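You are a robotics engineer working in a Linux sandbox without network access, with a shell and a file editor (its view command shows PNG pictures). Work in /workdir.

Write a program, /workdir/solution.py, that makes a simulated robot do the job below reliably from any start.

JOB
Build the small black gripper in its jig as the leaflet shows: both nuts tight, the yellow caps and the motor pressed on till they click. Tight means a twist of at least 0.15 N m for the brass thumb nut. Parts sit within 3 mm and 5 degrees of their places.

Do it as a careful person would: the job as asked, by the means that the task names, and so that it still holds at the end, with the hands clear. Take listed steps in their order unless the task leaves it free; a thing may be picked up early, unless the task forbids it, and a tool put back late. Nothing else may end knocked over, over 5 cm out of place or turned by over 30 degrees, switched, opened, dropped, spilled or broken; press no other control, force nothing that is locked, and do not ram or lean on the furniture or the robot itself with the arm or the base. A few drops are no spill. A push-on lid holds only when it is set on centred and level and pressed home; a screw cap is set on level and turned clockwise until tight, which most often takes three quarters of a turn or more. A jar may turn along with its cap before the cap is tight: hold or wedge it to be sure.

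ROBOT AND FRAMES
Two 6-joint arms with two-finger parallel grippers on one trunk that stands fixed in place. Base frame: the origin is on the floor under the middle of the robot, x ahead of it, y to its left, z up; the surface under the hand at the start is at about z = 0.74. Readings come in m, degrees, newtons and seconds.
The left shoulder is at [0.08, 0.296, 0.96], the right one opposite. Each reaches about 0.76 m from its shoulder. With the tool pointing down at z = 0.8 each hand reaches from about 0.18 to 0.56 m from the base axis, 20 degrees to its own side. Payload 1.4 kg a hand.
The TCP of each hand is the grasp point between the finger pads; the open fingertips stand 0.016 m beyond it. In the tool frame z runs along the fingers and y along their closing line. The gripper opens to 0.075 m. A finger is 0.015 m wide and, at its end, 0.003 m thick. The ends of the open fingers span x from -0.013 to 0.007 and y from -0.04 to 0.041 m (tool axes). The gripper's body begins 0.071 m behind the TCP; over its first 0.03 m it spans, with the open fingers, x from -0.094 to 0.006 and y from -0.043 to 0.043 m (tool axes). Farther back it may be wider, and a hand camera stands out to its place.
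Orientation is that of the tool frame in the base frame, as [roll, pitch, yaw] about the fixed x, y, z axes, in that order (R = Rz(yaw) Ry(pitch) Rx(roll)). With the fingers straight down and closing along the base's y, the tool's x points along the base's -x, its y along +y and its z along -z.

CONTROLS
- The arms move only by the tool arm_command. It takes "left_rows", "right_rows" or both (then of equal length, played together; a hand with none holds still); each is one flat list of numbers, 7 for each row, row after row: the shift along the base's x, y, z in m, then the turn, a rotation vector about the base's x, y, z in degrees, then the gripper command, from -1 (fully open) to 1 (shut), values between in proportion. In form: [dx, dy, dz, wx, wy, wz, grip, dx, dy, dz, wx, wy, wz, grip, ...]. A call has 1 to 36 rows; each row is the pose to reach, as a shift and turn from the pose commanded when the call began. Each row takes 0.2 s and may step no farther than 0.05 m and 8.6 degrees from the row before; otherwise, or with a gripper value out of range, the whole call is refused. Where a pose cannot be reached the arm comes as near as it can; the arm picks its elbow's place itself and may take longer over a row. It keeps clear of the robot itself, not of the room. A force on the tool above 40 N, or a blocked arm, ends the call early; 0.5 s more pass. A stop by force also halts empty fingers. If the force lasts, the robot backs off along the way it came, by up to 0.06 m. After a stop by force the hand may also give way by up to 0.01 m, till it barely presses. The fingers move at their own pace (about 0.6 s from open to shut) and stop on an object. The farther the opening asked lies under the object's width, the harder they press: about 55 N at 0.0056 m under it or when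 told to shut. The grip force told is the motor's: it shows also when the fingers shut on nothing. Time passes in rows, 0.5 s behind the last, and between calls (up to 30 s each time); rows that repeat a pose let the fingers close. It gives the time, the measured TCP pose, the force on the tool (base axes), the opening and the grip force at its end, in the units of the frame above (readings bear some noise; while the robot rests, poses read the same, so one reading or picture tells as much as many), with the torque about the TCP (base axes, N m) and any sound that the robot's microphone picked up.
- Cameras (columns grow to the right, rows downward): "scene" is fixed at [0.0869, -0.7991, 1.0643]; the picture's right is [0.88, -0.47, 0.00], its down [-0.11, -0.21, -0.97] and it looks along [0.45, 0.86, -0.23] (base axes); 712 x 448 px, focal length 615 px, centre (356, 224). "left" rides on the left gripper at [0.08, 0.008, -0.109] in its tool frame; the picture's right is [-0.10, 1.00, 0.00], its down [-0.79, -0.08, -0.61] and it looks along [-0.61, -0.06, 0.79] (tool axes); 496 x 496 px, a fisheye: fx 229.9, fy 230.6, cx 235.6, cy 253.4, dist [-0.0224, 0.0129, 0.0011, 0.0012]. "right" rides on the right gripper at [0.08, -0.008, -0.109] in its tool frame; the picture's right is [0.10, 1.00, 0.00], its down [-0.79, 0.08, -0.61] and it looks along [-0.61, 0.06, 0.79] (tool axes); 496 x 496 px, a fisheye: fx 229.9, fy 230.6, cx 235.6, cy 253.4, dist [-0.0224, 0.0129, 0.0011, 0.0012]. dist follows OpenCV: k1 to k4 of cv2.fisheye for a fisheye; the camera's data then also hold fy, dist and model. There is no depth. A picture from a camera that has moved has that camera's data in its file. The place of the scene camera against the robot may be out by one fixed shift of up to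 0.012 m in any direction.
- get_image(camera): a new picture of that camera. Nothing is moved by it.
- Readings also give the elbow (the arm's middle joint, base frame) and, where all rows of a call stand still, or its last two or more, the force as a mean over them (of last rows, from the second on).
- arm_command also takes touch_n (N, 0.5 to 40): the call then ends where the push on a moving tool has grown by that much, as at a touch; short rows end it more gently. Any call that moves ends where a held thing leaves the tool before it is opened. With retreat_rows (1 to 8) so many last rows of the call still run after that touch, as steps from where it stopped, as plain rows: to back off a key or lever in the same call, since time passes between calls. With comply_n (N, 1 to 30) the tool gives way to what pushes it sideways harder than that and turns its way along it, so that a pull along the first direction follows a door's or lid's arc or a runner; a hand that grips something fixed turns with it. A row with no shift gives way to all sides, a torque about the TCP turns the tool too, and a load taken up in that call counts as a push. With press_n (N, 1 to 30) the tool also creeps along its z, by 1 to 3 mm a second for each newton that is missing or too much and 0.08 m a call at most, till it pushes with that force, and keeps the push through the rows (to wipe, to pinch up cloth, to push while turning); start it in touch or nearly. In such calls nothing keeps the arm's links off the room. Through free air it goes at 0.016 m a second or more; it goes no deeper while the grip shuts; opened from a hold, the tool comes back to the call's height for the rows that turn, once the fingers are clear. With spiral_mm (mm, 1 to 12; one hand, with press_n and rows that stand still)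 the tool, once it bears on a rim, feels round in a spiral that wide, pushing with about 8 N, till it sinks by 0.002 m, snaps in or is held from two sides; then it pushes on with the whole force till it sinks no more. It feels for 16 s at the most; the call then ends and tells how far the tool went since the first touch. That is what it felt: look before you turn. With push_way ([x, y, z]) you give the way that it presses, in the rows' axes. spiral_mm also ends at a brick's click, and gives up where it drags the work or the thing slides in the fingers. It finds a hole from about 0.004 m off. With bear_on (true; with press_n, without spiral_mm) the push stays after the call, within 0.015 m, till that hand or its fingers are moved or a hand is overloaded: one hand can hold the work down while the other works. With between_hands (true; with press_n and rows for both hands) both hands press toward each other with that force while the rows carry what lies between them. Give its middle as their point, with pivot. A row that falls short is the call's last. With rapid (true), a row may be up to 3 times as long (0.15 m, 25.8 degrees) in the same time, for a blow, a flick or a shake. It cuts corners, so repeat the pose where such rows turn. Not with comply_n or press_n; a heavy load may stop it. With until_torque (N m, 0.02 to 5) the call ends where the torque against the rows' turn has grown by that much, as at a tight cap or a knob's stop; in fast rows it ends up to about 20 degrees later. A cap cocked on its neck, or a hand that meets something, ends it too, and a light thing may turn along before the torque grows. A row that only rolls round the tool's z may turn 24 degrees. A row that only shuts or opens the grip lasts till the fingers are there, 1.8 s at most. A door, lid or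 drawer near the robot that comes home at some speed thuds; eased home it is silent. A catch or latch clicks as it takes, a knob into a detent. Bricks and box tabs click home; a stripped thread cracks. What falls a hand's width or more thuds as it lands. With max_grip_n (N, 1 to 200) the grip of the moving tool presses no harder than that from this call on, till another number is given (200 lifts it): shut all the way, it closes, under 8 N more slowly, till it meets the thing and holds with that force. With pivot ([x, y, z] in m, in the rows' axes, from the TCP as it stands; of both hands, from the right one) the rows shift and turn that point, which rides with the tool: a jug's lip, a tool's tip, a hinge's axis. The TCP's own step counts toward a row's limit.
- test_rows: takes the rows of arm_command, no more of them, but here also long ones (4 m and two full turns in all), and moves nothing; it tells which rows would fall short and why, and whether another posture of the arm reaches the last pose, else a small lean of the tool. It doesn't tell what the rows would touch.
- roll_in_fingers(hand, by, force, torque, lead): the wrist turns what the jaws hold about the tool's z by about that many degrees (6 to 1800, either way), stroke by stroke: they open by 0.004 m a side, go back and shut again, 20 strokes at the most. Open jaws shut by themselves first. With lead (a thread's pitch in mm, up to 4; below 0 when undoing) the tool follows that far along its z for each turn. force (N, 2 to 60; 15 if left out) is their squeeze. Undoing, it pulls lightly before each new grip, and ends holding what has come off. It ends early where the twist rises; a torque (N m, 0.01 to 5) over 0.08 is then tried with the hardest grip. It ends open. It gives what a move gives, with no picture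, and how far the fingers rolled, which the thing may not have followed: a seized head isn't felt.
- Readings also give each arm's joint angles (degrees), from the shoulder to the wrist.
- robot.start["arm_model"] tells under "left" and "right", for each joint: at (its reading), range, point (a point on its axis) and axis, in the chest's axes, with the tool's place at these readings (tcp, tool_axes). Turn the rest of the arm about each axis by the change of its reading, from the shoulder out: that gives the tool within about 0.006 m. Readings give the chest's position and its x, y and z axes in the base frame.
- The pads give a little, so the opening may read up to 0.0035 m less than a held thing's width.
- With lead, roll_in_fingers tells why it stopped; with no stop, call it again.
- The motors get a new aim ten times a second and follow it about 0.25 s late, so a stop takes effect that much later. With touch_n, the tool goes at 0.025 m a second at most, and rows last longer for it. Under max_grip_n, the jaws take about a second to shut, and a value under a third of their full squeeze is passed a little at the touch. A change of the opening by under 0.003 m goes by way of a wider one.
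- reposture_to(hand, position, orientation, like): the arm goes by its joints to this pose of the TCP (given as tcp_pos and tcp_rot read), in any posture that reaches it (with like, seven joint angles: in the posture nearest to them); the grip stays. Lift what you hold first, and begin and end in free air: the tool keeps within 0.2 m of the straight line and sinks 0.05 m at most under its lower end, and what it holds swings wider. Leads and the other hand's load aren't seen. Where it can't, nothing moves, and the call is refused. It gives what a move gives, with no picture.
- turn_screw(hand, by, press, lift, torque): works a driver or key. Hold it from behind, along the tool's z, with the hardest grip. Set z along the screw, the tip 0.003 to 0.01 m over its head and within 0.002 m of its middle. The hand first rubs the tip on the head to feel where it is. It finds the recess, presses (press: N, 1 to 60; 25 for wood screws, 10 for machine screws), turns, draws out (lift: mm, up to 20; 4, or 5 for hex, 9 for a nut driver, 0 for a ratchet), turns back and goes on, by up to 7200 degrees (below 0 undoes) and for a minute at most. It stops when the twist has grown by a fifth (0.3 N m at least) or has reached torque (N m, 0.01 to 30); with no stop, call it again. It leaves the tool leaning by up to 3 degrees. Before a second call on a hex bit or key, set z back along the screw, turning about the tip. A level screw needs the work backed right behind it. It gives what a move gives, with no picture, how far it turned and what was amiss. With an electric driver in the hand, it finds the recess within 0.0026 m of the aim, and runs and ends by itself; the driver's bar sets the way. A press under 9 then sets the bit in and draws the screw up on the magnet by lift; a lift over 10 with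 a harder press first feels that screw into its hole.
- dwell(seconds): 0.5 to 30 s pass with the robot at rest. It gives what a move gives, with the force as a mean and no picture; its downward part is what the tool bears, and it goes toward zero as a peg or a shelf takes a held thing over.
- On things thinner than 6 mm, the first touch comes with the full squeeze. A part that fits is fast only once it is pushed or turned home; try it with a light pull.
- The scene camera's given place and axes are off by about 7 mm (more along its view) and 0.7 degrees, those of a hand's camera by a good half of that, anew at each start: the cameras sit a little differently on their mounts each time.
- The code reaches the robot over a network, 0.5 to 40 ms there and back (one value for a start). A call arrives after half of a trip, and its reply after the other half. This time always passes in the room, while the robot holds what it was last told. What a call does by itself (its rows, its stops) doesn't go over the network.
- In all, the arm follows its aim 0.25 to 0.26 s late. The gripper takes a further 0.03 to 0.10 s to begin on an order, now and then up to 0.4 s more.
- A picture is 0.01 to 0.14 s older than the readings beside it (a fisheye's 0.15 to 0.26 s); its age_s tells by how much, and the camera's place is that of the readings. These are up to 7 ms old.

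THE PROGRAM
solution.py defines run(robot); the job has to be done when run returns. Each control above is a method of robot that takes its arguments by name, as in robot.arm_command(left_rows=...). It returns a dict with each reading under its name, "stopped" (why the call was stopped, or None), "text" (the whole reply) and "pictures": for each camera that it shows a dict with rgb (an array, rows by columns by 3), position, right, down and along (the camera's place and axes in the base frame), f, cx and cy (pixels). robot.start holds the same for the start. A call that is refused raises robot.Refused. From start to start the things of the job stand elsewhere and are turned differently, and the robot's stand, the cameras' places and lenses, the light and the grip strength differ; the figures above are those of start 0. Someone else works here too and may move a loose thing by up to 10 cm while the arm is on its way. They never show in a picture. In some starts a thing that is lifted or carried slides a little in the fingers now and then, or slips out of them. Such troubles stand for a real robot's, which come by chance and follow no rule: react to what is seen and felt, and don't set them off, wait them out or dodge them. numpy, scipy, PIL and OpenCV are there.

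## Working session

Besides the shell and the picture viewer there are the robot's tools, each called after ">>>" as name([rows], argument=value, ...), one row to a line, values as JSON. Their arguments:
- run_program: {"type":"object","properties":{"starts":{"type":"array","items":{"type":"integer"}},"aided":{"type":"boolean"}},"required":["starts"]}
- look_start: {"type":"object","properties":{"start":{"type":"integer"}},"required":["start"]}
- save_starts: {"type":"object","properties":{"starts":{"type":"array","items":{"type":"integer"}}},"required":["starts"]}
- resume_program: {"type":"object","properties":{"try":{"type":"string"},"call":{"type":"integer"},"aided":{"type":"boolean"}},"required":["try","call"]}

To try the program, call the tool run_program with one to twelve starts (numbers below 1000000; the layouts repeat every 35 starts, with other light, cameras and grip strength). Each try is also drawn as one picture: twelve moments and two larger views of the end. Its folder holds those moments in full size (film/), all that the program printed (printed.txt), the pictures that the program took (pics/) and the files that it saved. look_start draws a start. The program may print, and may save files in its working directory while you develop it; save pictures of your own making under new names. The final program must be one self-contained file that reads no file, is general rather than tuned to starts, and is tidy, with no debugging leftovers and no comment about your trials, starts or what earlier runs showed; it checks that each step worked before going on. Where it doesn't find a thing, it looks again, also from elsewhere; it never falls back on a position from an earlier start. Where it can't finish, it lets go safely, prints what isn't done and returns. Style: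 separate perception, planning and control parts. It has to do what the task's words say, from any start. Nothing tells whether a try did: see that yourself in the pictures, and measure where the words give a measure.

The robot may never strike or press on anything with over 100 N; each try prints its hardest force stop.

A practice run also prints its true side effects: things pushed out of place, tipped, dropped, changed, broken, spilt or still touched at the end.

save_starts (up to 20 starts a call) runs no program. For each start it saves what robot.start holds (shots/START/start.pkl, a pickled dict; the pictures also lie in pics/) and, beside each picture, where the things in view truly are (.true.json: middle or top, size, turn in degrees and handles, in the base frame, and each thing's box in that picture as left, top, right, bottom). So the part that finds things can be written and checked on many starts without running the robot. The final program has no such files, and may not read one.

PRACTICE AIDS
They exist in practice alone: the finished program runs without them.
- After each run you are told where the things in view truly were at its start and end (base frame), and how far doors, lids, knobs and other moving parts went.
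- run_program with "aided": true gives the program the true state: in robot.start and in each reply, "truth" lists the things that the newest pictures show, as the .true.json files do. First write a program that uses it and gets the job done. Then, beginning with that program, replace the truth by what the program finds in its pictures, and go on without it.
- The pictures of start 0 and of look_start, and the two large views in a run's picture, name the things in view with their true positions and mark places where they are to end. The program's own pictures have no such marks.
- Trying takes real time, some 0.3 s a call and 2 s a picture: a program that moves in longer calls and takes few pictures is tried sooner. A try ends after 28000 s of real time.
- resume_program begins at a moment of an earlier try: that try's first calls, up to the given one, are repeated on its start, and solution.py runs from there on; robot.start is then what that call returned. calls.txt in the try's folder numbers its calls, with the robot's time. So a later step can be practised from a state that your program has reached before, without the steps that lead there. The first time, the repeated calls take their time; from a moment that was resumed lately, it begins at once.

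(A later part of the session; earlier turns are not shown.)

```bash
cd /workdir && cat src/n_builder.py
```

```text
# ======================================================================================
# Control: doing the job
# ======================================================================================

TIGHT_TWIST = 0.38
FREE_TURNS, MOST_TURNS = 4.5, 10
MOST_ATTEMPTS, MOST_RESEATS, MOST_PECKS = 20, 3, 15


class Hunch:
    """How likely a seat lies off where it was seen: ahead, aside, and turned (all in mm)."""

    def __init__(self, spread):
        self.offsets = lattice(*[(4 * size, 0.5) if size > 0.1 else None for size in spread])
        self.belief = (1 + length(self.offsets / spread) ** 2 / 4) ** -3.5

    def best(self):
        return self.offsets[self.belief.argmax()]

    def rule_out(self, offset):
        self.belief *= 1 - 0.8 * np.exp(-0.5 * length((self.offsets - offset) / (1.3, 1.0, 1.0)) ** 2)


class Load:
    """A part in a hand: where it sits in the fingers, and where against the hand's reckoned pose."""

    def __init__(self, transfer, in_hand, doubt):
        part, grasp = transfer.part, transfer.grasp
        self.part, self.grasp, self.hand, self.doubt = part, grasp, grasp.hand, doubt
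        self.refuge = part.place if part.on_table else transfer.goal
        self.pivot = pose(PAD_POINT, tool_rotation(0, grasp.tilt).T)
        settled = self.slip(in_hand) * (1, 0, 1, 0, 1, grasp.round)
        self.in_hand = self.reckoned = self.pivot @ nudged(np.eye(4), settled) @ inverse(grasp.tool @ self.pivot)

    def slip(self, in_hand):
        """How the part sits against the plan: ahead, aside and up, and turned about these."""
        return difference(inverse(self.pivot) @ in_hand @ self.grasp.tool @ self.pivot, np.eye(4))

    def seen_in(self, view, ahead, up, pitch):
        """The part's pose in the hand as the view shows it, and its score, given how far off it may be (mm, degrees)."""
        hand = view.camera @ inverse(view.arm.mount())
        yaw = 0.01 if self.part.kind.period == 0 else 4 if self.grasp.round else 0.8
        spread = np.array([ahead, 0.5, up, 0.4, pitch, yaw]) * UNITS
        seen = fit_thing(view, Freedom(Thing(self.part.kind, hand @ self.in_hand), spread, hand @ self.pivot))
        return inverse(hand) @ seen.place, seen.score

    def watch(self, view):
        """The part's pose in the hand after a carry, in which it may have slid."""
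        slid, slid_score = self.seen_in(view, 1.5, 4, 3)
        held, held_score = self.seen_in(view, 1.2, self.doubt, 1.3)
        DEBUG("held", self.slip(held) / U, held_score, self.slip(slid) / U, slid_score)
        pixels = [view.project(apply(inverse(view.arm.mount()) @ place, self.part.kind.shape.middle)) for place in (slid, held)]
        if slid_score < held_score + 0.08 or length(pixels[0] - pixels[1]) < 3.5:
            return held
        DEBUG("NOTE", "slid")
        self.in_hand, self.doubt = slid, 1.5
        return slid

    def tool_for(self, place, height):
        return raised(place, height) @ inverse(self.reckoned)


class Builder:
    """Keeps track of where everything is, and works through the leaflet."""

    def __init__(self, robot):
        self.rig = Rig(robot)
        self.arms = self.rig.arms
        self.jig, self.table, self.surroundings = None, None, None
        self.loose, self.lost, self.built, self.load = [], [], {}, None

    def things(self, without=None):
        return [thing for thing in (self.jig, *self.built.values(), *self.loose) if thing is not without]

    def terrain(self, without=None):
        return Terrain(self.surroundings, self.things(without))

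    def missing(self):
        """How many more parts of each kind the job needs than are known."""
        return collections.Counter(step.kind for step in STEPS.values()) - collections.Counter(thing.kind for thing in self.things())

    def look_round(self, variant):
        views = []
        for poses in survey_poses(self.arms, variant):
            self.rig.follow({hand: [tool] for hand, tool in poses.items()})
            views += [self.rig.look(hand) for hand in HANDS]
        return views

    def survey(self):
        """Finds the jig, the arms' errors, the parts, and whatever else stands on the table."""
        rig, views, close_ups = self.rig, [], []
        for variant in range(3):
            views += self.look_round(variant)
            place = calibrate(self.arms, views)
            if place is not None:
                break
        else:
            raise GivenUp("the jig is nowhere to be seen")
        self.jig = Thing(JIG, place)
        for hand, arm in self.arms.items():
            rig.follow({OTHER[hand]: [rest_pose(self.arms[OTHER[hand]])]})
            for tool in calibration_poses(arm, self.jig):
                rig.follow({hand: [tool]})
                close_ups.append(rig.look(hand))
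        refined = calibrate(self.arms, views + close_ups, place)
        self.jig.place = place if refined is None else refined
        self.loose = find_parts(views, WHOLE_TABLE, self.missing(), [self.jig])
        self.table, self.surroundings = survey_surroundings(views, Terrain.COARSE, self.things())

    def limb(self, hand):
        return cKDTree(limb_points(self.arms[hand], self.rig.tool(hand)))

    def travel(self, hand, goal, load=None):
        """Moves the hand to the goal by a free way."""
        rig, terrain = self.rig, self.terrain(load and load.part)
        points = hand_points(round(max(rig.grip[hand], rig.opening(hand)) / MM))
        if load:
            points = np.vstack([points, apply(load.in_hand, load.part.kind.shape.sole[::3])])
        route = plan_route(self.arms[hand], terrain, rig.tool(hand), goal, points, self.limb(OTHER[hand]))
        if not route:
            raise Setback("there is no free way")
        rig.lag[hand] = np.zeros(6)
        rig.follow({hand: route}, 0.7 if load else 1.0)

    def park(self, hand):
        rest = rest_pose(self.arms[hand])
        self.rig.grip[hand] = FULL_OPENING
        if length(self.rig.tool(hand)[:3, 3] - rest[:3, 3]) > 0.02:
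            self.travel(hand, rest)

    def search_near(self, part):
        """Looks for a lost part round the place where it last was."""
        hand = min(HANDS, key=lambda hand: length(part.middle - self.arms[hand].base))
        self.park(OTHER[hand])
        self.rig.grip[hand], views = FULL_OPENING, []
        for tool in search_poses(self.arms[hand], part.middle):
            self.travel(hand, tool)
            views.append(self.rig.look(hand))
        self.loose += find_parts(views, Grid.around(part.middle, 0.2), {part.kind: 1}, self.things())
        DEBUG("search", [(thing.middle / MM, thing.score) for thing in self.loose if thing.kind is part.kind])

    def search_table(self, variant):
        """Looks for all loose parts anew."""
        for hand in HANDS:
            self.park(hand)
        views, self.loose = self.look_round(variant), []
        self.loose = find_parts(views, WHOLE_TABLE, self.missing(), self.things())
        self.table, self.surroundings = survey_surroundings(views, Terrain.COARSE, self.things())
        DEBUG("NOTE", "resurvey", len(self.missing()))

    def touch_table(self, hand, tool):
        """Lowers the finger tips from just above the pose until they touch. Returns the height that they read."""
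        for depth in (4 * MM, 9 * MM):
            error = self.rig.ease(hand, raised(tool, -depth), 0.08)
            DEBUG("touch", error / U)
            if error[2] < -2.5 * MM:
                break
        self.rig.relax(hand)
        return apply(self.rig.tool(hand), FINGER_TIP)[:, 2].min()

    def reach_on_table(self, part, grasp):
        """Brings the fingers round a part on the table. Returns its pose, and how sure its height is (mm)."""
        rig, hand = self.rig, grasp.hand
        view, can_touch = rig.look(hand), grasp.tilt <= FLATTEST_TILT
        seen = find_again(part, view, self.things(part), 0.7 * MM if can_touch else 3 * MM)
        change = difference(seen.place, part.place)
        DEBUG("hover", (change / U)[[0, 1, 2, 5]], seen.score)
        if seen.score < 0.3:
            raise Lost("the part is no longer where it was")
        place = part.place = seen.place
        if length(change[:2]) > 12 * MM or abs(change[5]) > 20 * DEG:
            raise Moved("the part lies otherwise than it did")
        terrain, lowest = self.terrain(), raised(place @ grasp.tool, -grasp.level)
        openings = [opening for opening in (grasp.opening(ROOMY), grasp.opening(2 * ROOMY)) if can_touch
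                    and (grasp.level < 4 * MM or terrain.clearance(lowest[None], hand_points(round(opening / MM)))[0] > 1)]
        rig.grip[hand] = openings[0] if openings else grasp.opening(ROOMY)
        target = lowest if openings else place @ grasp.tool
        for height, speed, learn in ((0.022, 0.3, 0.6), (0.008, 0.12, 0.4)):
            rig.ease(hand, raised(target, height), speed, learn)
        if openings:
            floor = self.touch_table(hand, target)
            place, _ = fit_upright(part.kind, raised(place, floor - place[2, 3]), [view], 4 * MM, 0.05 * MM, 0.1)
            DEBUG("floor", (floor - TABLE) / MM, difference(place @ grasp.tool, rig.tool(hand)) / U)
        if grasp.level:
            rig.settle(hand, place @ grasp.tool)
        elif length(difference(place @ grasp.tool, rig.tool(hand))[:2]) > 2.5 * MM:
            rig.ease(hand, raised(place @ grasp.tool, 0.006), 0.08, 0.5)
            place = raised(place, self.touch_table(hand, place @ grasp.tool) - place[2, 3])
        return place, 0.4 if openings else 1.5

    def reach_on_work(self, part, grasp):
        """Brings the fingers round a part that rests on other things. Returns as reach_on_table does."""
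        rig, hand = self.rig, grasp.hand
        view, others = rig.look(hand), [self.jig, *self.built.values()]
        fit_work(view, self.jig, [], [part, *others])
        seen = fit_thing(view, Freedom(part, np.array([1, 1, 1, 2, 2, 2]) * UNITS), others)
        DEBUG("perched", difference(seen.place, part.place) / U, seen.score, TRUE(seen))
        if seen.score < 0.28:
            raise Lost("the part is no longer where it was")
        place = view.reckoned_camera() @ inverse(view.camera) @ seen.place
        rig.grip[hand] = grasp.opening(CRAMPED)
        rig.ease(hand, raised(place @ grasp.tool, 0.03), 0.3, 0.6)
        for height in (0.018, 0):
            rig.settle(hand, raised(place @ grasp.tool, height))
        return place, 1.5

    def pick(self, transfer):
        rig, part, grasp, hand = self.rig, transfer.part, transfer.grasp, transfer.grasp.hand
        part.place = raised(transfer.source, TABLE - transfer.source[2, 3] if part.on_table else 0)
        self.park(OTHER[hand])
        rig.grip[hand] = FULL_OPENING
        self.travel(hand, raised(part.place @ grasp.tool, HOVER))
        place, doubt = self.reach_on_table(part, grasp) if part.on_table else self.reach_on_work(part, grasp)
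        rig.set_grip(hand, 0.0)
        if not grasp.width - 3 * MM < rig.opening(hand) < grasp.span + 1.5 * MM:
            DEBUG("shut", rig.opening(hand) / MM)
            self.let_go(hand, min(rig.opening(hand) + RELEASE, FULL_OPENING))
            raise Lost("the fingers missed the part")
        load = self.load = Load(transfer, inverse(rig.tool(hand)) @ place, doubt)
        before = load.slip(load.in_hand)  # dev
        load.in_hand, _ = load.seen_in(rig.look(hand), 1.5, doubt, 0.5)
        load.reckoned = load.in_hand
        DEBUG("shut", rig.opening(hand) / MM, before / U, load.slip(load.in_hand) / U, _, TRUE(Thing(part.kind, rig.tool(hand) @ load.in_hand)))
        if part.on_table:
            rig.ease(hand, raised(place @ grasp.tool, HOVER), 0.3)
        else:
            self.draw_off(hand)
        return load

    def find_seat(self, step, view, hidden_by=()):
        labels = sorted({"body", *(base for base, _ in step.anchors)} & set(self.built))
        bases = fit_work(view, self.jig, [self.built[label] for label in labels], [*self.built.values(), *hidden_by])
        return seat_on(step, self.jig, dict(zip(labels, bases)))

    def inspect(self, step, load):
        """Looks where the part is in the hand, and the hand against the work. Returns the seat."""
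        view, tool = self.rig.look(load.hand), self.rig.tool(load.hand)
        in_hand = load.watch(view)
        seat = self.find_seat(step, view, [Thing(step.kind, tool @ in_hand)])
        load.reckoned = inverse(tool) @ view.camera @ inverse(view.arm.mount()) @ in_hand
        DEBUG("watch", load.slip(in_hand) / U, TRUE(Thing(step.kind, tool @ in_hand)), "seat", (difference(inverse(self.jig.place) @ seat, step.seat) / U)[[0, 1, 5]], "cam", difference(tool @ load.reckoned, tool @ in_hand)[:3] / MM)
        return seat

    def set_down(self, load, place):
        self.travel(load.hand, load.tool_for(place, HOVER), load)
        self.lower(load, place)

    def lower(self, load, place):
        rig, hand = self.rig, load.hand
        rig.ease(hand, load.tool_for(place, 0.012), 0.25, 0.6)
        rig.ease(hand, load.tool_for(place, -0.004), 0.08)
        DEBUG("set", self.gap(load, place) / U, rig.opening(hand) / MM)
        self.let_go(hand, load.grasp.opening(RELEASE))
        load.part.place = place

    def let_go(self, hand, opening):
        """Opens the fingers with the arm at ease, and lifts them clear."""
        rig = self.rig
        rig.relax(hand)
        self.load, start = None, rig.tool(hand)
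        rig.set_grip(hand, opening)
        rig.ease(hand, raised(start, 0.015), 0.1)
        rig.ease(hand, raised(start, HOVER), 0.3)

    def gap(self, load, goal):
        """How far the held part is from the goal."""
        return difference(self.rig.tool(load.hand) @ load.reckoned, goal)

    def stir(self, load, goal, height, force, radius, turn, rows):
        """Lowers the part to the height and pushes with the force, while working it round in a spiral."""
        rig, hand = self.rig, load.hand
        swells, phases = np.r_[np.linspace(0.15, 1, rows - 2), 0.5, 0][:, None], 0.95 * np.arange(rows)
        ways = np.c_[np.cos(phases), np.sin(phases), np.zeros(rows)]
        steps = swells * np.c_[radius * ways, turn * np.sin(0.6 * phases)[:, None] * UP]
        aims = rig.aim_for(hand, np.array([load.tool_for(nudged(goal, step), height) for step in steps]))
        forces = force * np.minimum(np.arange(1, rows + 1) / 3, 1)[:, None] * (0.5 * np.minimum(swells * radius / (2 * MM), 1) * ways - UP)
        strain = self.arms[hand].strain(rig.joints[hand], goal[:3, 3], forces)
        rig.play({hand: np.vstack([rig.paced(hand, aims[-1:], 0.05), aims + strain])})
        DEBUG("stir", height / MM, force, radius / MM, self.gap(load, goal) / U)
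        return self.gap(load, goal)[2]

    def feel_on(self, step, load, turn):
        """Pecks at the seat until the part goes over its pins, with a new look now and then. Returns the seat as felt."""
        rig, hand, rim = self.rig, load.hand, step.kind.shape.radius
        goal, bite = self.inspect(step, load) @ turn, step.depth - (4 * MM if step.depth > 10 * MM else 3 * MM)
        keyed = step.kind.period >= np.pi
        hunch = Hunch((1.5 + 1.5 * (load.grasp.tilt > 42 * DEG), 1.1 if step.kind is PAD else 0.8, 0.6 if keyed else 0.1))
        axes = rot_z(yaw_of(rig.tool(hand) @ load.pivot))
        for count in range(MOST_PECKS):
            offset = hunch.best()
            shift = np.r_[axes[:, :2] @ offset[:2], 0, 0, offset[2] / rim] * MM
            if count:
                rig.ease(hand, load.tool_for(nudged(goal, shift), step.depth + 0.018), 0.12)
            rig.ease(hand, load.tool_for(nudged(goal, shift), step.depth + 0.009), 0.07, 0.3 if count else 0.5)
            if count % 5 == 0:
                goal = self.inspect(step, load) @ turn
            rig.ease(hand, load.tool_for(nudged(goal, shift), step.depth + 0.003), 0.04)
            height = self.stir(load, nudged(goal, shift), bite, 1.5, 1.5 * MM, 0.7 * MM / rim * keyed, 9)
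            DEBUG("peck", offset, (axes.T @ self.gap(load, goal)[:3]) / MM)
            if height < bite:
                return nudged(goal, self.gap(load, goal) * (1, 1, 0, 0, 0, keyed))
            hunch.rule_out(offset)
        raise Setback("the part does not go on")

    def push_home(self, step, load, goal):
        """Works the part down its pins. Returns whether it has arrived."""
        clicks = step.kind in (CAP, MOTOR)
        for force in (1.5, 3, 5, 8):
            if clicks and self.rig.has_heard("snap"):
                break
            turn = 1.5 * MM / step.kind.shape.radius if force > 2 else 0
            height = self.stir(load, nudged(goal, self.gap(load, goal) * (0.7, 0.7, 0, 0, 0, 0.7)), -MM, force, MM, turn, 10)
            if not clicks and height < 2 * MM:
                break
        return self.rig.has_heard("snap") if clicks else height < 4.5 * MM

    def draw_off(self, hand):
        """Lifts the held part gently off whatever it has gone over."""
        rig = self.rig
        rig.relax(hand)
        start = rig.tool(hand)
        rig.ease(hand, raised(start, 0.02), 0.04)
        rig.ease(hand, raised(start, HOVER), 0.2)

    def insert(self, step, load, drawn):
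        """Sets the held part on at its drawn seat and lets it go."""
        rig, hand = self.rig, load.hand
        self.travel(hand, load.tool_for(drawn, HOVER), load)
        rig.ease(hand, load.tool_for(drawn, step.depth + 0.018), 0.2, 0.6)
        rig.heard.clear()
        felt = self.feel_on(step, load, inverse(self.jig.place @ step.seat) @ drawn)
        if not self.push_home(step, load, felt):
            raise Setback("the part does not go down")
        if step.kind is NUT:
            self.start_thread(load, felt)
        elif step.kind is PAD:
            self.stir(load, drawn, MM, 0.0, MM, 0, 8)  # takes the finger to the middle of its play
        self.let_go(hand, load.grasp.opening(RELEASE))
        load.part.place = drawn

    def check_seat(self, step, part, hand):
        """Looks at a part that has been set on, and notes where it is. Returns whether it sits right."""
        view = self.rig.look(hand)
        seat = self.find_seat(step, view, [part]) @ inverse(self.jig.place @ step.seat) @ part.place
        seen, right = fit_seated(view, part.kind, seat, [self.jig, *self.built.values()])
        DEBUG("seated", difference(seen.place, seat) / U, seen.score, right, TRUE(Thing(step.kind, seat)))
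        part.place, part.score = seen.place, seen.score
        return right

    def swing(self, grasp, places, force=0.0):
        """Carries the hand round with the nut's poses, bearing down with the force. Returns the twist on it."""
        hand, axis = grasp.hand, places[0][:3, 3]
        arm = self.arms[hand]
        aims = [joints + arm.strain(joints, axis, -force * UP) for joints in arm.joints_for(places @ grasp.tool)]
        self.rig.play({hand: self.rig.paced(hand, aims, 1.1)})
        return self.rig.twist(hand, axis)

    def start_thread(self, load, goal):
        """Gives the nut a first turn before it is let go."""
        felt = pose((self.rig.tool(load.hand) @ inverse(load.grasp.tool))[:3, 3])
        for places in free_strokes(self.arms, self.terrain(load.part), load.grasp, felt):
            turns = np.array([wrapped(yaw_of(goal) - yaw_of(place)) for place in places])
            if ((turns > 0) & (turns < 15 * DEG)).any():
                self.swing(load.grasp, places[(turns > 0) & (turns < 45 * DEG)], 1.5)

    def stroke(self, grasp, places, pace):
        """Turns the nut through the poses, so many at a time. Returns whether it has become tight."""
        rig, hand = self.rig, grasp.hand
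        done, twist = 1, 0.0
        seen = []  # dev
        rig.set_grip(hand, 0.0)
        try:
            if abs(rig.opening(hand) - grasp.width) > 4 * MM:
                raise Setback("the fingers missed the nut")
            while done < len(places) and twist < TIGHT_TWIST:
                count = 1 if twist > TIGHT_TWIST / 2 else pace
                twist = self.swing(grasp, places[done:done + count], 1.0)
                seen.append(round(twist * 100))  # dev
                done += count
            DEBUG("turn", *seen, rig.opening(hand) / MM, (difference(rig.tool(hand) @ inverse(grasp.tool), places[0]) / U)[:3])
        finally:
            rig.set_grip(hand, grasp.opening(NUT_SPARE))
        return twist >= TIGHT_TWIST

    def reach_nut(self, step, part):
        """Brings the open fingers round a nut on its stud. Returns the grasp, and the nut's poses in a stroke."""
        rig, halfway = self.rig, pose(-THREAD / 2 * UP)
        grasp, places = plan_stroke(self.arms, self.terrain(part), self.jig.place @ step.seat @ halfway)
        if len(places) < 7:
            raise GivenUp("there is no room to turn the nut")
        hand, middle = grasp.hand, len(places) // 2
        DEBUG("stroke", hand, grasp.tilt / DEG, len(places) * 7 - 7)
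        self.park(OTHER[hand])
        rig.grip[hand] = FULL_OPENING
        self.travel(hand, raised(places[middle] @ grasp.tool, HOVER))
        view = rig.look(hand)
        seat = self.find_seat(step, view, [part])
        places[:, :3, 3] = (view.reckoned_camera() @ inverse(view.camera) @ seat @ halfway)[:3, 3]
        rig.grip[hand] = grasp.opening(NUT_SPARE)
        for height, speed in ((0.025, 0.3), (0, 0.12)):
            rig.ease(hand, raised(places[middle] @ grasp.tool, height), speed)
        self.swing(grasp, places[middle::-1])
        return grasp, places

    def screw_down(self, step, part):
        """Runs the nut down stroke by stroke, feeling for the twist more often as it nears the cover.

        Returns whether the nut is tight and down.
        """
        turns = 0.0
        for _ in range(3):
            try:
                grasp, places = self.reach_nut(step, part)
                while turns < MOST_TURNS and not self.stroke(grasp, places, 7 if turns < FREE_TURNS else 2):
                    turns += (len(places) - 1) * STROKE_STEP / (2 * np.pi)
                    self.swing(grasp, places[::-1])
            except Setback as setback:
                self.note(step, setback)
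                continue
            finally:
                self.lift_hands()
            if turns >= MOST_TURNS:
                break
            DEBUG("NOTE", "tight %.1f" % turns)
            part.place = raised(self.jig.place @ step.seat, -THREAD)
            if self.check_seat(step, part, grasp.hand) or turns > FREE_TURNS:
                return True
        if 1 < turns < MOST_TURNS:
            raise GivenUp("the nut does not run down")
        return False

    def lift_hands(self):
        for hand in HANDS:
            if self.rig.tool(hand)[2, 3] < TABLE + 0.09:
                self.draw_off(hand)

    def recover(self):
        """Clears up after a setback: lifts the hands, and puts down what is held."""
        self.lift_hands()
        if self.load:
            self.set_down(self.load, self.load.refuge)

    def lose(self, part):
        """Notes that a part has to be looked for; one that fell is sought under the hand."""
        if self.load:
            part.place, self.load = flat_pose(*self.rig.tool(self.load.hand)[:2, 3], TABLE), None
        if part in self.loose:
            self.loose.remove(part)
            self.lost.append(part)

    def choose_transfer(self, step, failed, surveys):
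        """The next carry for the step. Parts that are lost or out of reach are looked for first."""
        while self.lost:
            self.search_near(self.lost.pop())
        while True:
            parts = [part for part in self.loose if part.kind is step.kind]
            transfers = [plan_transfer(self.arms, self.terrain(part), self.table, part, self.jig.place @ step.seat, failed)
                         for part in [part for part in parts if not part.on_table] or parts]
            if any(transfer.cost < np.inf for transfer in transfers):
                return min(transfers, key=lambda transfer: transfer.cost)
            if not surveys:
                raise GivenUp(f"there is no {step.kind.name} " + ("within reach" if parts else "to be seen"))
            self.search_table(surveys.pop())

    def carry(self, step, transfer):
        """Makes the transfer. Returns whether the part has gone on at its seat."""
        DEBUG("==", step.label, transfer.grasp.hand, transfer.grasp.width / MM, transfer.grasp.tilt / DEG, transfer.final, transfer.cost)
        load = self.pick(transfer)
        if transfer.final:
            self.insert(step, load, transfer.goal)
        else:
            self.set_down(load, transfer.goal)
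        return transfer.final

    def finish(self, step, transfer, last_chance):
        """Checks a part that has gone on, and tightens it if it is a nut. Returns whether it may stay."""
        part = transfer.part
        if step.kind in (CAP, MOTOR):
            return True
        right = self.check_seat(step, part, transfer.grasp.hand)
        if step.kind is NUT and self.screw_down(step, part):
            return True
        if not right and part.score < 0.4:
            raise Lost("the part has not stayed in its seat")
        return step.kind is not NUT and (right or last_chance)

    @staticmethod
    def note(step, setback):
        print(f"{step.label}: {setback}")
        DEBUG("setback", setback)

    def do_step(self, step):
        """Brings a part to the step's seat, and tries again after setbacks."""
        failed, surveys, seatings, transfer, upset = [], [0, 2, 1], 0, None, False
        for _ in range(MOST_ATTEMPTS):
            try:
                if upset:
                    self.recover()
                upset, transfer = False, self.choose_transfer(step, failed, surveys)
                if self.carry(step, transfer):
                    seatings += 1
                    if self.finish(step, transfer, seatings > MOST_RESEATS):
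                        break
                    DEBUG("NOTE", "reseat")
            except Setback as setback:
                self.note(step, setback)
                upset = True
                if isinstance(setback, Lost):
                    self.lose(transfer.part)
                    SAVE(self, "lost", step.label)
                elif not isinstance(setback, Moved):
                    failed.append(transfer and transfer.grasp)
        else:
            raise GivenUp("too many attempts have failed")
        self.loose.remove(transfer.part)
        self.built[step.label] = Thing(step.kind, raised(self.jig.place @ step.seat, -THREAD if step.kind is NUT else 0))

    def withdraw(self):
        """Puts down what is held, if need be right where it is, and takes both hands clear."""
        with contextlib.suppress(Setback):
            self.recover()
        with contextlib.suppress(Setback):
            if self.load:
                place = self.rig.tool(self.load.hand) @ self.load.reckoned
                self.lower(self.load, raised(place, self.terrain(self.load.part).level_under(self.load.part.kind, place) - place[2, 3]))
        for hand in HANDS:
            with contextlib.suppress(Setback):
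                self.park(hand)


def run(robot):
    cv2.setNumThreads(1)
    builder = Builder(robot)
    try:
        builder.survey()
        for step in STEPS.values():
            builder.do_step(step)
        print("The gripper is built.")
    except (GivenUp, Setback) as reason:
        print(f"Stopped, because {reason}. Not done:", ", ".join(label for label in STEPS if label not in builder.built))
    if builder.table is not None:
        builder.withdraw()
```

```bash
cd /workdir && cat src/a_geometry.py src/b_shape.py src/c_things.py src/c_arm.py
```

```text
"""Builds the link gripper in its jig, step by step as the leaflet shows.

The file has five parts: geometry, models of the things, perception, planning and control.
Poses are 4 x 4 matrices in metres. The things' drawings are in millimetres, in the jig's
axes: x to the right, y towards the gripper's finger tips, z up.
"""
import collections
import contextlib
import functools
import itertools

import cv2
import numpy as np
from scipy import ndimage
from scipy.spatial import ConvexHull, cKDTree
from scipy.spatial.transform import Rotation

# ======================================================================================
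# Geometry
# ======================================================================================

MM = 0.001
DEG = np.pi / 180
UP = np.array([0.0, 0.0, 1.0])
HANDS = ("left", "right")
OTHER = {"left": "right", "right": "left"}
OUTWARD = {"left": 1.0, "right": -1.0}


def rot_x(angle):
    c, s = np.cos(angle), np.sin(angle)
    return np.array([[1, 0, 0], [0, c, -s], [0, s, c]])


def rot_y(angle):
    c, s = np.cos(angle), np.sin(angle)
    return np.array([[c, 0, s], [0, 1, 0], [-s, 0, c]])


def rot_z(angle):
    c, s = np.cos(angle), np.sin(angle)
    return np.array([[c, -s, 0], [s, c, 0], [0, 0, 1]])


def rot_of(vector):
    return cv2.Rodrigues(np.asarray(vector, float))[0]


def vector_of(rotation):
    return Rotation.from_matrix(rotation).as_rotvec()


def pose(position=(0, 0, 0), rotation=None):
    matrix = np.eye(4)
    matrix[:3, 3] = position
    if rotation is not None:
        matrix[:3, :3] = rotation
    return matrix


def flat_pose(x, y, z, yaw=0.0):
    return pose((x, y, z), rot_z(yaw))


def inverse(matrix):
    return pose(-matrix[:3, :3].T @ matrix[:3, 3], matrix[:3, :3].T)


def apply(matrix, points):
    return np.asarray(points) @ matrix[:3, :3].T + matrix[:3, 3]


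def nudged(matrix, step):
    """The pose shifted by step[:3] and turned about its own origin by step[3:], in outer axes."""
    return pose(matrix[:3, 3] + step[:3], rot_of(step[3:]) @ matrix[:3, :3])


def difference(to, since):
    """The step for which nudged(since, step) equals to."""
    return np.r_[to[:3, 3] - since[:3, 3], vector_of(to[:3, :3] @ since[:3, :3].T)]


def raised(matrix, height):
    return pose(matrix[:3, 3] + height * UP, matrix[:3, :3])


def yaw_of(matrix):
    return np.arctan2(matrix[1, 0] - matrix[0, 1], matrix[0, 0] + matrix[1, 1])


def tilt_of(matrix):
    return np.arccos(np.clip(matrix[2, 2], -1, 1))


def wrapped(angle, period=2 * np.pi):
    return (angle + period / 2) % period - period / 2


def length(vectors):
    return np.linalg.norm(vectors, axis=-1)


def unit(vectors):
    return vectors / (length(vectors)[..., None] + 1e-12)


# ======================================================================================
# Models of the things
# ======================================================================================


def arc(centre, radius, start, end, step=15):
    angles = np.linspace(start, end, max(2, round(abs(end - start) / step) + 1)) * DEG
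    return np.asarray(centre) + radius * np.c_[np.cos(angles), np.sin(angles)]


def circle(centre, diameter):
    return arc(centre, diameter / 2, 0, 350, 10)


def rounded(corners, radii):
    """A polygon whose corners are rounded off with the given radii."""
    corners, points = np.asarray(corners, float), []
    for i, radius in enumerate(np.broadcast_to(radii, len(corners))):
        before = unit(corners[i] - corners[i - 1])
        after = unit(corners[(i + 1) % len(corners)] - corners[i])
        turn = np.arctan2(before[0] * after[1] - before[1] * after[0], before @ after)
        inward = np.sign(turn) * np.array([-before[1], before[0]])
        centre = corners[i] + radius * (inward - before * abs(np.tan(turn / 2)))
        start = np.arctan2(-inward[1], -inward[0]) / DEG
        points += list(arc(centre, radius, start, start + turn / DEG)) if radius else [corners[i]]
    return np.array(points)


def box(x0, y0, x1, y1, radius=0):
    return rounded([(x0, y0), (x1, y0), (x1, y1), (x0, y1)], radius)


def mirrored(outline):
    return (np.asarray(outline) * (-1, 1))[::-1]


def teeth(count, root, tip, foot_width, tip_width, phase):
    """The outline of a spur gear, with one tooth at the angle phase (degrees)."""
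    flank = np.array([(root, -foot_width / 2, 0), (tip, -tip_width / 2, 0),
                      (tip, tip_width / 2, 0), (root, foot_width / 2, 0)])
    return np.vstack([flank @ rot_z((phase + 360 * i / count) * DEG).T for i in range(count)])[:, :2]


class Solid:
    """An upright prism: a counter-clockwise outline with holes, between two heights (mm)."""

    def __init__(self, material, bottom, top, outline, holes=(), spacing=1.2):
        self.material, self.bottom, self.top, self.spacing = material, bottom, top, spacing
        self.outline, self.holes = np.asarray(outline, float), list(holes)

    def mirror(self):
        return Solid(self.material, self.bottom, self.top, mirrored(self.outline),
                     [mirrored(hole) for hole in self.holes], self.spacing)

    def loops(self):
        return [self.outline] + [hole[::-1] for hole in self.holes]


class Edges:
    """Sample points on a thing's edges: place, direction, outward side and material."""

    def __init__(self, points, tangents, outward, materials):
        self.points, self.tangents, self.outward, self.materials = points, tangents, outward, materials

    def __len__(self):
        return len(self.points)

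    def __getitem__(self, chosen):
        return Edges(self.points[chosen], self.tangents[chosen], self.outward[chosen], self.materials[chosen])


class Shape:
    """A rigid thing made of solids. It tells which edges a camera sees and what it hides."""

    CELL = 0.25 * MM

    def __init__(self, solids):
        self.solids = solids
        corners = np.vstack([solid.outline for solid in solids])
        self.low = np.r_[corners.min(0) - 1, min(solid.bottom for solid in solids)] * MM
        self.high = np.r_[corners.max(0) + 1, max(solid.top for solid in solids)] * MM
        self.middle = (self.low + self.high) / 2
        self.radius = length(corners * MM - self.middle[:2]).max()
        self._sample_edges()
        self._draw_heights()
        self.roof, self.sole = self._top_points(3), self._top_points(10) * (1, 1, 0)

    def _sample_edges(self):
        """Each sample has the normals of the two faces that meet in it."""
        rows = []
        for solid in self.solids:
            if solid.material is None:
                continue
            material = MATERIALS.index(solid.material)
            for loop in solid.loops():
                sides = np.roll(loop, -1, 0) - loop
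                ends = np.cumsum(length(sides))
                along = np.c_[unit(sides), np.zeros(len(loop))]
                normals = np.cross(along, UP)
                count = round(ends[-1] / solid.spacing)
                for distance in (np.arange(count) + 0.5) * ends[-1] / count:
                    i = np.searchsorted(ends, distance)
                    x, y = loop[i] + sides[i] - (ends[i] - distance) * along[i, :2]
                    rows.append((x, y, solid.top, *along[i], *normals[i], *UP, material))
                    rows.append((x, y, solid.bottom, *along[i], *normals[i], *-UP, material))
                for i in np.flatnonzero(np.cross(np.roll(along, 1, 0), along)[:, 2] > 0):
                    for z in np.arange(solid.bottom + 1, solid.top - 0.9, solid.spacing):
                        rows.append((*loop[i], z, *UP, *normals[i - 1], *normals[i], material))
        rows = np.array(rows)
        self.points, self.tangents = rows[:, :3] * MM, rows[:, 3:6]
        self.faces, self.materials = (rows[:, 6:9], rows[:, 9:12]), rows[:, 12].astype(int)

    def _draw_heights(self):
        size = np.ceil((self.high - self.low)[:2] / self.CELL).astype(int) + 1
        self.heights = np.full(size, self.low[2] - MM, np.float32)
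        for solid in sorted(self.solids, key=lambda solid: solid.top):
            mask = np.zeros(size, np.uint8)
            loops = [(loop * MM - self.low[:2])[:, ::-1] / self.CELL for loop in solid.loops()]
            cv2.fillPoly(mask, [np.round(loop).astype(np.int32) for loop in loops], 1)
            self.heights[cv2.erode(mask, np.ones((3, 3))) > 0] = solid.top * MM

    def _top_points(self, stride):
        heights = self.heights[::stride, ::stride]
        covered = heights > self.low[2]
        return np.c_[self.low[:2] + np.argwhere(covered) * stride * self.CELL, heights[covered]]

    def height_at(self, points):
        cells = np.round((points[..., :2] - self.low[:2]) / self.CELL).astype(int)
        cells = np.clip(cells, 0, np.array(self.heights.shape) - 1)
        return self.heights[cells[..., 0], cells[..., 1]]

    def edges_from(self, eye):
        """The outlines, and the creases round the top faces, that are turned to the eye."""
        first, second = (np.sum((eye - self.points) * face, 1) > 0 for face in self.faces)
        crease = first & second & (self.faces[1][:, 2] > 0.5)
        outward = np.where(crease[:, None], self.faces[0] - UP, self.faces[0] + self.faces[1])
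        materials = np.where(crease, CREASE_OF[self.materials], self.materials)
        edges = Edges(self.points, self.tangents, outward, materials)
        edges = edges[((first != second) | crease) & (materials >= 0)]
        return edges[~self.hides(edges.points + 0.3 * MM * unit(self._lift(edges)), eye)]

    @staticmethod
    def _lift(edges):
        return np.c_[edges.outward[:, :2], np.abs(edges.outward[:, 2])]

    def hides(self, points, eye):
        """Which of the points (in this thing's frame) are hidden behind it from the eye."""
        rays = eye - points + 1e-9
        bounds = np.sort([(self.low - points) / rays, (self.high - points) / rays], axis=0)
        enter = np.maximum(bounds[0].max(1), 0.6 * MM / length(rays))
        leave = np.minimum(bounds[1].min(1), 1.0)
        hidden = leave > enter
        if hidden.any():
            span = (leave - enter)[hidden]
            steps = np.linspace(0, 1, int(np.clip((span * length(rays[hidden])).max() / MM, 2, 70)))
            way = points[hidden, None] + (enter[hidden, None] + span[:, None] * steps)[..., None] * rays[hidden, None]
            hidden[hidden] = (self.height_at(way) - 0.2 * MM > way[..., 2]).any(1)
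        return hidden


class Hulls:
    """Convex bodies that stand in a camera's way."""

    def __init__(self, corner_sets, margin):
        self.planes = [np.unique(ConvexHull(corners).equations.round(6), axis=0) for corners in corner_sets]
        self.margin = margin

    def hides(self, points, eye):
        hidden = np.zeros(len(points), bool)
        for planes in self.planes:
            start = points @ planes[:, :3].T + planes[:, 3] - self.margin
            rate = (eye - points) @ planes[:, :3].T + 1e-12
            enter = np.where(rate < 0, -start / rate, 0).max(1)
            leave = np.where(rate > 0, -start / rate, 1).min(1)
            hidden |= np.maximum(enter, 0) < np.minimum(leave, 1)
        return hidden


# For each material, the mix of red, green and blue that falls on leaving it. Bare metal
# mirrors its surroundings, so any change of colour counts there.
EDGE_COLOURS = {
    "black": (-0.45, -0.35, -0.2), "green": (-1.2, 0.6, 0.0), "plate": (-0.95, 0.0, 1.0),
    "red": (0.6, -0.9, 0.0), "blue": (-0.6, 0.0, 0.5), "yellow": (0.2, 0.45, -0.95),
    "white": (0.0, 0.3, 0.7), "crease": (0.5, 0.5, 0.5), "metal": (0.0, 0.0, 0.0),
}
MATERIALS = list(EDGE_COLOURS)
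METAL = MATERIALS.index("metal")
CREASES = {"plate": "crease", "red": "metal", "blue": "metal", "white": "white", "yellow": "metal", "metal": "metal"}
CREASE_OF = np.array([MATERIALS.index(CREASES[name]) if name in CREASES else -1 for name in MATERIALS])

def pin(centre, diameter, bottom, top, material="metal"):
    return Solid(material, bottom, top, circle(centre, diameter), spacing=0.8)


def both_sides(solids):
    return solids + [solid.mirror() for solid in solids]


TABLE = 0.74
JIG_PLATE = 10 * MM
LEAFLET_LEAN = 30 * DEG
PEDESTAL_FRONT, PEDESTAL_SIDE, PEDESTAL_HEIGHT = 0.165, 0.46, 0.16
LINK_ANGLE = 40
LINK_ARM = 42 * np.array([np.cos(LINK_ANGLE * DEG), np.sin(LINK_ANGLE * DEG)])
GEAR_PIN, IDLER_PIN = np.array([16.3, 0.0]), np.array([8.0, 24.0])
STUD, PINION_PIN, SENSOR_SEAT = np.array([46.0, -28.2]), np.array([-16.3, -26.4]), np.array([18.0, -29.0])
FINGER_TAB = np.array([-27.9, 67.0])
THREAD = 6 * MM
PLATE_OUTLINE = rounded([(-55, -41), (55, -41), (55, 13), (17, 13), (17, 33), (-17, 33), (-17, 13), (-55, 13)],
                        [6.5, 6.5, 6.5, 0, 6.5, 6.5, 0, 6.5])


def jig_solids():
    def slot(centre, start, end):
        bend = arc(centre, 7.4, LINK_ANGLE + 90, LINK_ANGLE - 90, 20)
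        run_out = [point + LINK_ARM * (at - point[axis]) / LINK_ARM[axis]
                   for point, (axis, at) in ((bend[0], start), (bend[-1], end))]
        return np.vstack([run_out[0], bend, run_out[1]])

    rest = np.vstack([slot(GEAR_PIN + LINK_ARM, (0, 29), (1, 19.3)), (64, 19.3), (64, 66.2), (29, 66.2),
                      slot(IDLER_PIN + LINK_ARM, (0, 29), (0, 29))])
    return [Solid("plate", -JIG_PLATE / MM, 0, box(-84.2, -79.3, 84.2, 115), spacing=3)] + both_sides([
        Solid("green", 0, 4.9, [(42, -47.8), (62, -47.8), (62, -33.9), (55.8, -33.9), (55.8, -41.5), (42, -41.5)]),
        Solid("green", 0, 4.9, [(42, 14), (55.8, 14), (55.8, 4.3), (62, 4.3), (62, 20.2), (42, 20.2)]),
        Solid("green", 0, 15.4, box(15.2, 88.3, 26.8, 103.9)),
        Solid(None, 0, 8, box(29, 19.3, 64, 66.2)),
        Solid("green", 8, 10, rest)])


def body_solids():
    return [Solid("black", 0, 8, PLATE_OUTLINE), Solid("black", 0, 16, box(-14.5, -60, 14.5, -41)),
            pin(PINION_PIN, 5.5, 8, 14.5), pin(SENSOR_SEAT - (6, 0), 4, 8, 14), pin(SENSOR_SEAT + (6, 0), 4, 8, 14),
            *both_sides([pin(GEAR_PIN, 6, 8, 20.5), pin(IDLER_PIN, 6, 8, 20.5),
                         pin(STUD, 11.6, 8, 16.5), pin(STUD, 5.4, 16.5, 34)])]


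def idler_solids():
    outline = np.vstack([arc((0, 0), 6.5, 90, 270), arc((42, 0), 6.5, -90, 90)])
    return [Solid("metal", 0, 7, outline, [circle((0, 0), 6.7)]), pin((42, 0), 6, 7, 23)]


def gear_link_solids():
    gear = teeth(16, 13.5, 17.5, 3.0, 1.4, 17.0)
    gear = gear[(gear[:, 0] < 0) | (abs(gear[:, 1]) > 7)]
    outline = np.vstack([gear, (12, -6.5), arc((42, 0), 6.5, -90, 90), (12, 6.5)])
    return [Solid("metal", 0, 7, outline, [circle((0, 0), 6.7)]), pin((42, 0), 6, 7, 23)]


def finger_solids():
    spine = np.array([(0, 0), IDLER_PIN - GEAR_PIN, (FINGER_TAB[0], 52), (FINGER_TAB[0], 75.5)])
    ways = unit(np.diff(spine, axis=0))
    angles, normals = np.arctan2(ways[:, 1], ways[:, 0]) / DEG, ways[:, ::-1] * (1, -1)
    widths = np.array([7.5, 7.0, 6.9])
    mitres = np.array([np.linalg.solve(normals[i:i + 2], widths[i:i + 2]) for i in (0, 1)])
    outline = np.vstack([arc(spine[0], widths[0], angles[0] + 90, angles[0] + 270), spine[1:3] + mitres,
                         arc(spine[3], widths[2], angles[2] - 90, angles[2] + 90), (spine[1:3] - mitres)[::-1]])
    return [Solid("black", 0, 7, outline, [circle(hole, 6.7) for hole in spine[:2]]),
            Solid("black", 7, 25, box(*(FINGER_TAB - (2.7, 11)), *(FINGER_TAB + (2.7, 11))))]


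def cover_solids():
    holes = [circle(at * (side, 1), size) for side in (-1, 1) for at, size in ((GEAR_PIN, 7.5), (IDLER_PIN, 7.5), (STUD, 6.3))]
    return [Solid("black", 0, 6, PLATE_OUTLINE, holes + [circle(PINION_PIN, 17)])]


class Kind:
    """A kind of thing: its shape, its colour at the height shown_at, and the turn that maps it on itself."""

    def __init__(self, name, solids, tone=None, period=360, shown_at=5):
        self.name, self.shape, self.tone = name, Shape(solids), tone
        self.period, self.shown_at = period * DEG, shown_at * MM


class Thing:
    """One thing of a kind, at a pose."""

    def __init__(self, kind, place, score=1.0):
        self.kind, self.place, self.score = kind, place, score

    @property
    def middle(self):
        return apply(self.place, self.kind.shape.middle)

    @property
    def on_table(self):
        return self.place[2, 3] < TABLE + 5 * MM and tilt_of(self.place) < 3 * DEG

    def overlaps(self, other):
        """Whether the two claim the same patch of the table."""
        small, large = sorted((self, other), key=lambda thing: thing.kind.shape.radius)
        if length(self.middle[:2] - other.middle[:2]) > large.kind.shape.radius + small.kind.shape.radius:
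            return False
        heights = large.kind.shape.height_at(apply(inverse(large.place) @ small.place, small.kind.shape.sole))
        return np.mean(heights > large.kind.shape.low[2]) > 0.25


JIG = Kind("jig", jig_solids())
BODY = Kind("body", body_solids(), "black")
BRASS_LINK = Kind("brass gear link", gear_link_solids(), "brass")
STEEL_LINK = Kind("steel gear link", gear_link_solids(), "steel")
IDLER = Kind("idler link", idler_solids(), "steel")
SENSOR = Kind("sensor", [Solid("blue", 0, 8, box(-12, -7, 12, 7, 2), [circle((x, 0), 4.8) for x in (-6, 6)], 0.8)], "blue", 180)
PINION = Kind("pinion", [Solid("white", 0, 7, teeth(10, 7.7, 11.5, 3.0, 1.4, 0), spacing=0.8),
                         pin((0, 0), 8, 7, 21.5, "white")], "white", 36)
LEFT_FINGER = Kind("left finger", [solid.mirror() for solid in finger_solids()], "black")
RIGHT_FINGER = Kind("right finger", finger_solids(), "black")
CAP = Kind("cap", [pin((0, 0), 13.6, 0, 10.3, "yellow"), pin((0, 0), 11.2, 10.3, 12.6)], "yellow", 0)
PAD = Kind("pad", [Solid("red", 0, 16, box(-7.5, -15, 7.5, 15, 1.0), [box(-3.5, -11.4, 3.5, 11.4)])], "red", 180)
COVER = Kind("cover", cover_solids(), "black")
NUT = Kind("nut", [Solid("metal", bottom, top, circle((0, 0), size), [circle((0, 0), 6.5)])
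                   for bottom, top, size in ((0, 4.8, 14), (4.8, 15.8, 23.5))], "brass", 0)
MOTOR = Kind("motor", [pin((0, 0), 16, 0, 5.2, None), pin((0, 0), 26.2, 5.2, 43.5), pin((0, 0), 23.3, 43.5, 49.3, "black")],
             "black", 0, shown_at=47)

# A robot finger in the tool's axes, with y counted from its pad: the outline that the hand's
# camera sees, and cross-sections as (z, x of its back, y of its inner face, y of its outer face).
FINGER_OUTLINE = np.array([(6.3, 23.3, -49.8), (6.3, 15.9, -31.8), (6.3, 7.6, -12.0), (6.3, 3.1, 13.2), (5.9, 2.6, 16.0),
                           (6.0, 0.1, 14.9), (-4.3, -0.2, 14.0), (-20.7, 0.3, -2.4), (-44.3, 2.2, -27.0)]) * MM
FINGER_SECTIONS = np.array([(16, -4, 0, 2.8), (-12, -28, 0.8, 7.6), (-48, -80, 3, 23), (-60, -93, 3.6, 24)]) * MM
FINGER_FRONT = 6.3 * MM
FULL_OPENING = 75 * MM


class OpenFingers:
    """The outline of the fully opened fingers, for locating the hand in its own camera."""

    def __init__(self):
        rows = []
        outwards = [(0, 1, 0)] * 4 + [(0, 0, 1)] + [(0, -1, 0)] * 3
        for side in ((1, 1, 1), (1, -1, 1)):
            for start, end, outward in zip(FINGER_OUTLINE, FINGER_OUTLINE[1:], outwards):
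                count = max(2, round(length(end - start) / (1.5 * MM)))
                for share in (np.arange(count) + 0.5) / count:
                    point = start + share * (end - start) + (0, FULL_OPENING / 2, 0)
                    rows.append(np.array([point, unit(end - start), outward]) * side)
        self.edges = Edges(*np.swapaxes(rows, 0, 1), np.full(len(rows), MATERIALS.index("black")))

    def edges_from(self, _eye):
        return self.edges


@functools.lru_cache(maxsize=None)
def hand_hulls(opening_mm, margin=1.5 * MM):
    """The fingers and the gripper's body, as things that block a view."""
    corner_sets = [list(itertools.product((-0.095, 0.01), (-0.063, 0.063), (-0.09, -0.05))),
                   list(itertools.product((-0.078, -0.01), (-0.034, 0.034), (-0.25, -0.09)))]
    for side in (-1, 1):
        sections = [[(x, side * (opening_mm * MM / 2 + y), z) for x in (back, FINGER_FRONT) for y in faces]
                    for z, back, *faces in FINGER_SECTIONS]
        corner_sets += [lower + upper for lower, upper in zip(sections, sections[1:])]
    return Hulls(corner_sets, margin)


SHOULDER_OUT, UPPER_ARM, WRIST = 0.02, 0.264, 0.074
FOREARM, FLANGE = np.array([-0.06, 0, 0.245]), np.array([0.044, 0, 0.1663])
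JOINT_STIFFNESS = np.array([80, 80, 80, 10, 10, 10])
JOINT_RANGES = np.array([(-140, 140), (-85, 115), (20, 170), (-86, 86), (-86, 86), (-116, 116)]) * DEG


def tool_rotation(heading, tilt, roll=0.0):
    """The fingers point down, leaning by tilt towards the heading; the camera trails behind."""
    return rot_z(heading) @ rot_x(roll) @ rot_y(np.pi - tilt)


class Arm:
    """The kinematics of one arm, with the errors of its joints and of its camera's mount.

    The errors are: six joint offsets, six for the mount, the sag of three joints under the
    arm's weight, the lean of its stand, and the play of the joints.
    """

    ERROR_SPREAD = np.r_[np.array([0.8, 0.8, 0.8, 3, 3, 3]) * DEG, 4.5 * MM, 3 * MM, 4.5 * MM, [0.4 * DEG] * 3,
                         [0.8 * DEG] * 3, 0.3 * DEG, 1.0 * DEG, np.array([0.12] + [0.05] * 5) * DEG]

    def __init__(self, hand, chest):
        side = OUTWARD[hand]
        self.hand, self.base = hand, np.asarray(chest) + (0.0603, 0.3 * side, 0)
        self.drawn_mount = pose((0.0802, 0.008 * side, -0.1095),
                                rot_z(5.58 * DEG * side) @ rot_y(-37.76 * DEG) @ rot_z(np.pi / 2))
        self.errors = np.zeros(len(self.ERROR_SPREAD))

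    def forward(self, joints):
        """The tool's pose for an arm without errors, which is how the robot reckons."""
        turn, position = rot_z(joints[0]), self.base
        for link, angle in zip(((SHOULDER_OUT, 0, 0), (0, 0, UPPER_ARM), FOREARM), joints[1:4]):
            position, turn = position + turn @ link, turn @ rot_y(angle)
        position, turn = position + turn[:, 2] * WRIST, turn @ rot_x(joints[4]) @ rot_z(joints[5])
        return pose(position + turn @ FLANGE, turn)

    def backward(self, poses):
        """The inverse of forward, for any number of poses; not a number where out of reach."""
        wrist = poses[..., :3, 3] - poses[..., :3, :3] @ FLANGE - self.base
        swing = np.arctan2(wrist[..., 1], wrist[..., 0])
        cos, sin = np.cos(swing)[..., None], np.sin(swing)[..., None]
        ahead, aside = cos * poses[..., 0, :3] + sin * poses[..., 1, :3], cos * poses[..., 1, :3] - sin * poses[..., 0, :3]
        pitch = np.arctan2(ahead[..., 2], poses[..., 2, 2]) % (2 * np.pi)
        out = length(wrist[..., :2]) - SHOULDER_OUT - WRIST * np.sin(pitch)
        up = wrist[..., 2] - WRIST * np.cos(pitch)
        forearm = length(FOREARM)
        fold = (out ** 2 + up ** 2 - UPPER_ARM ** 2 - forearm ** 2) / (2 * UPPER_ARM * forearm)
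        bend = np.arccos(np.where(abs(fold) <= 1, fold, np.nan))
        shoulder = np.arctan2(out, up) - np.arctan2(forearm * np.sin(bend), UPPER_ARM + forearm * np.cos(bend))
        elbow = bend - np.arctan2(FOREARM[0], FOREARM[2])
        return np.stack([swing, shoulder, elbow, pitch - shoulder - elbow, np.arcsin(np.clip(-aside[..., 2], -1, 1)),
                         np.arctan2(aside[..., 0], aside[..., 1])], -1)

    def deviation(self, joints, errors):
        """How far the links stand off what the motors read."""
        levers = np.sin(np.cumsum(joints[..., 1:4], -1) - (0, 0.24, 0)) * (0.75, 0.48, 0.17)
        loads = np.cumsum(levers[..., ::-1], -1)[..., ::-1] * (1, 2, 6)
        deviation = np.zeros(joints.shape) + errors[:6]
        deviation[..., 1:4] += errors[12:15] * (loads - (0.9, 1.0, 0.3))
        return deviation

    def tool(self, joints, trend=0.0, errors=None):
        """The tool's true pose; trend is the way that each joint last turned."""
        errors = self.errors if errors is None else errors
        return self.lean(errors) @ self.forward(joints + self.deviation(joints, errors) - trend * errors[17:])

    def lean(self, errors):
        return pose(self.base, rot_x(errors[15]) @ rot_y(errors[16])) @ pose(-self.base)

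    def mount(self, errors=None):
        return nudged(self.drawn_mount, (self.errors if errors is None else errors)[6:12])

    def joints_for(self, poses):
        """The motor angles that bring the tool truly to the poses."""
        joints = self.backward(inverse(self.lean(self.errors)) @ poses)
        return joints - self.deviation(joints - self.errors[:6], self.errors)

    def leeway(self, poses):
        """How far the tightest joint stays from its end at the poses; negative if out of reach."""
        joints = self.joints_for(poses)
        return np.nan_to_num(np.minimum(joints - JOINT_RANGES[:, 0], JOINT_RANGES[:, 1] - joints).min(-1), nan=-1.0)

    def strain(self, joints, point, forces):
        """How far beyond their angles the soft joints have to aim to push with the forces at the point."""
        riding = apply(inverse(self.tool(joints)), point)
        levers = np.array([apply(self.tool(joints + step), riding) - point for step in np.eye(6) * 1e-4]) * 1e4
        return np.asarray(forces) @ levers.T / JOINT_STIFFNESS

    def bearing(self, point):
        return np.arctan2(point[1] - self.base[1], point[0] - self.base[0])

    def station(self, bearing, reach, height, tilt):
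        """A pose that faces away from the shoulder, at a height above the table."""
        x, y, _ = self.base + rot_z(bearing) @ (reach, 0, 0)
        return pose((x, y, TABLE + height), tool_rotation(bearing, tilt))
```

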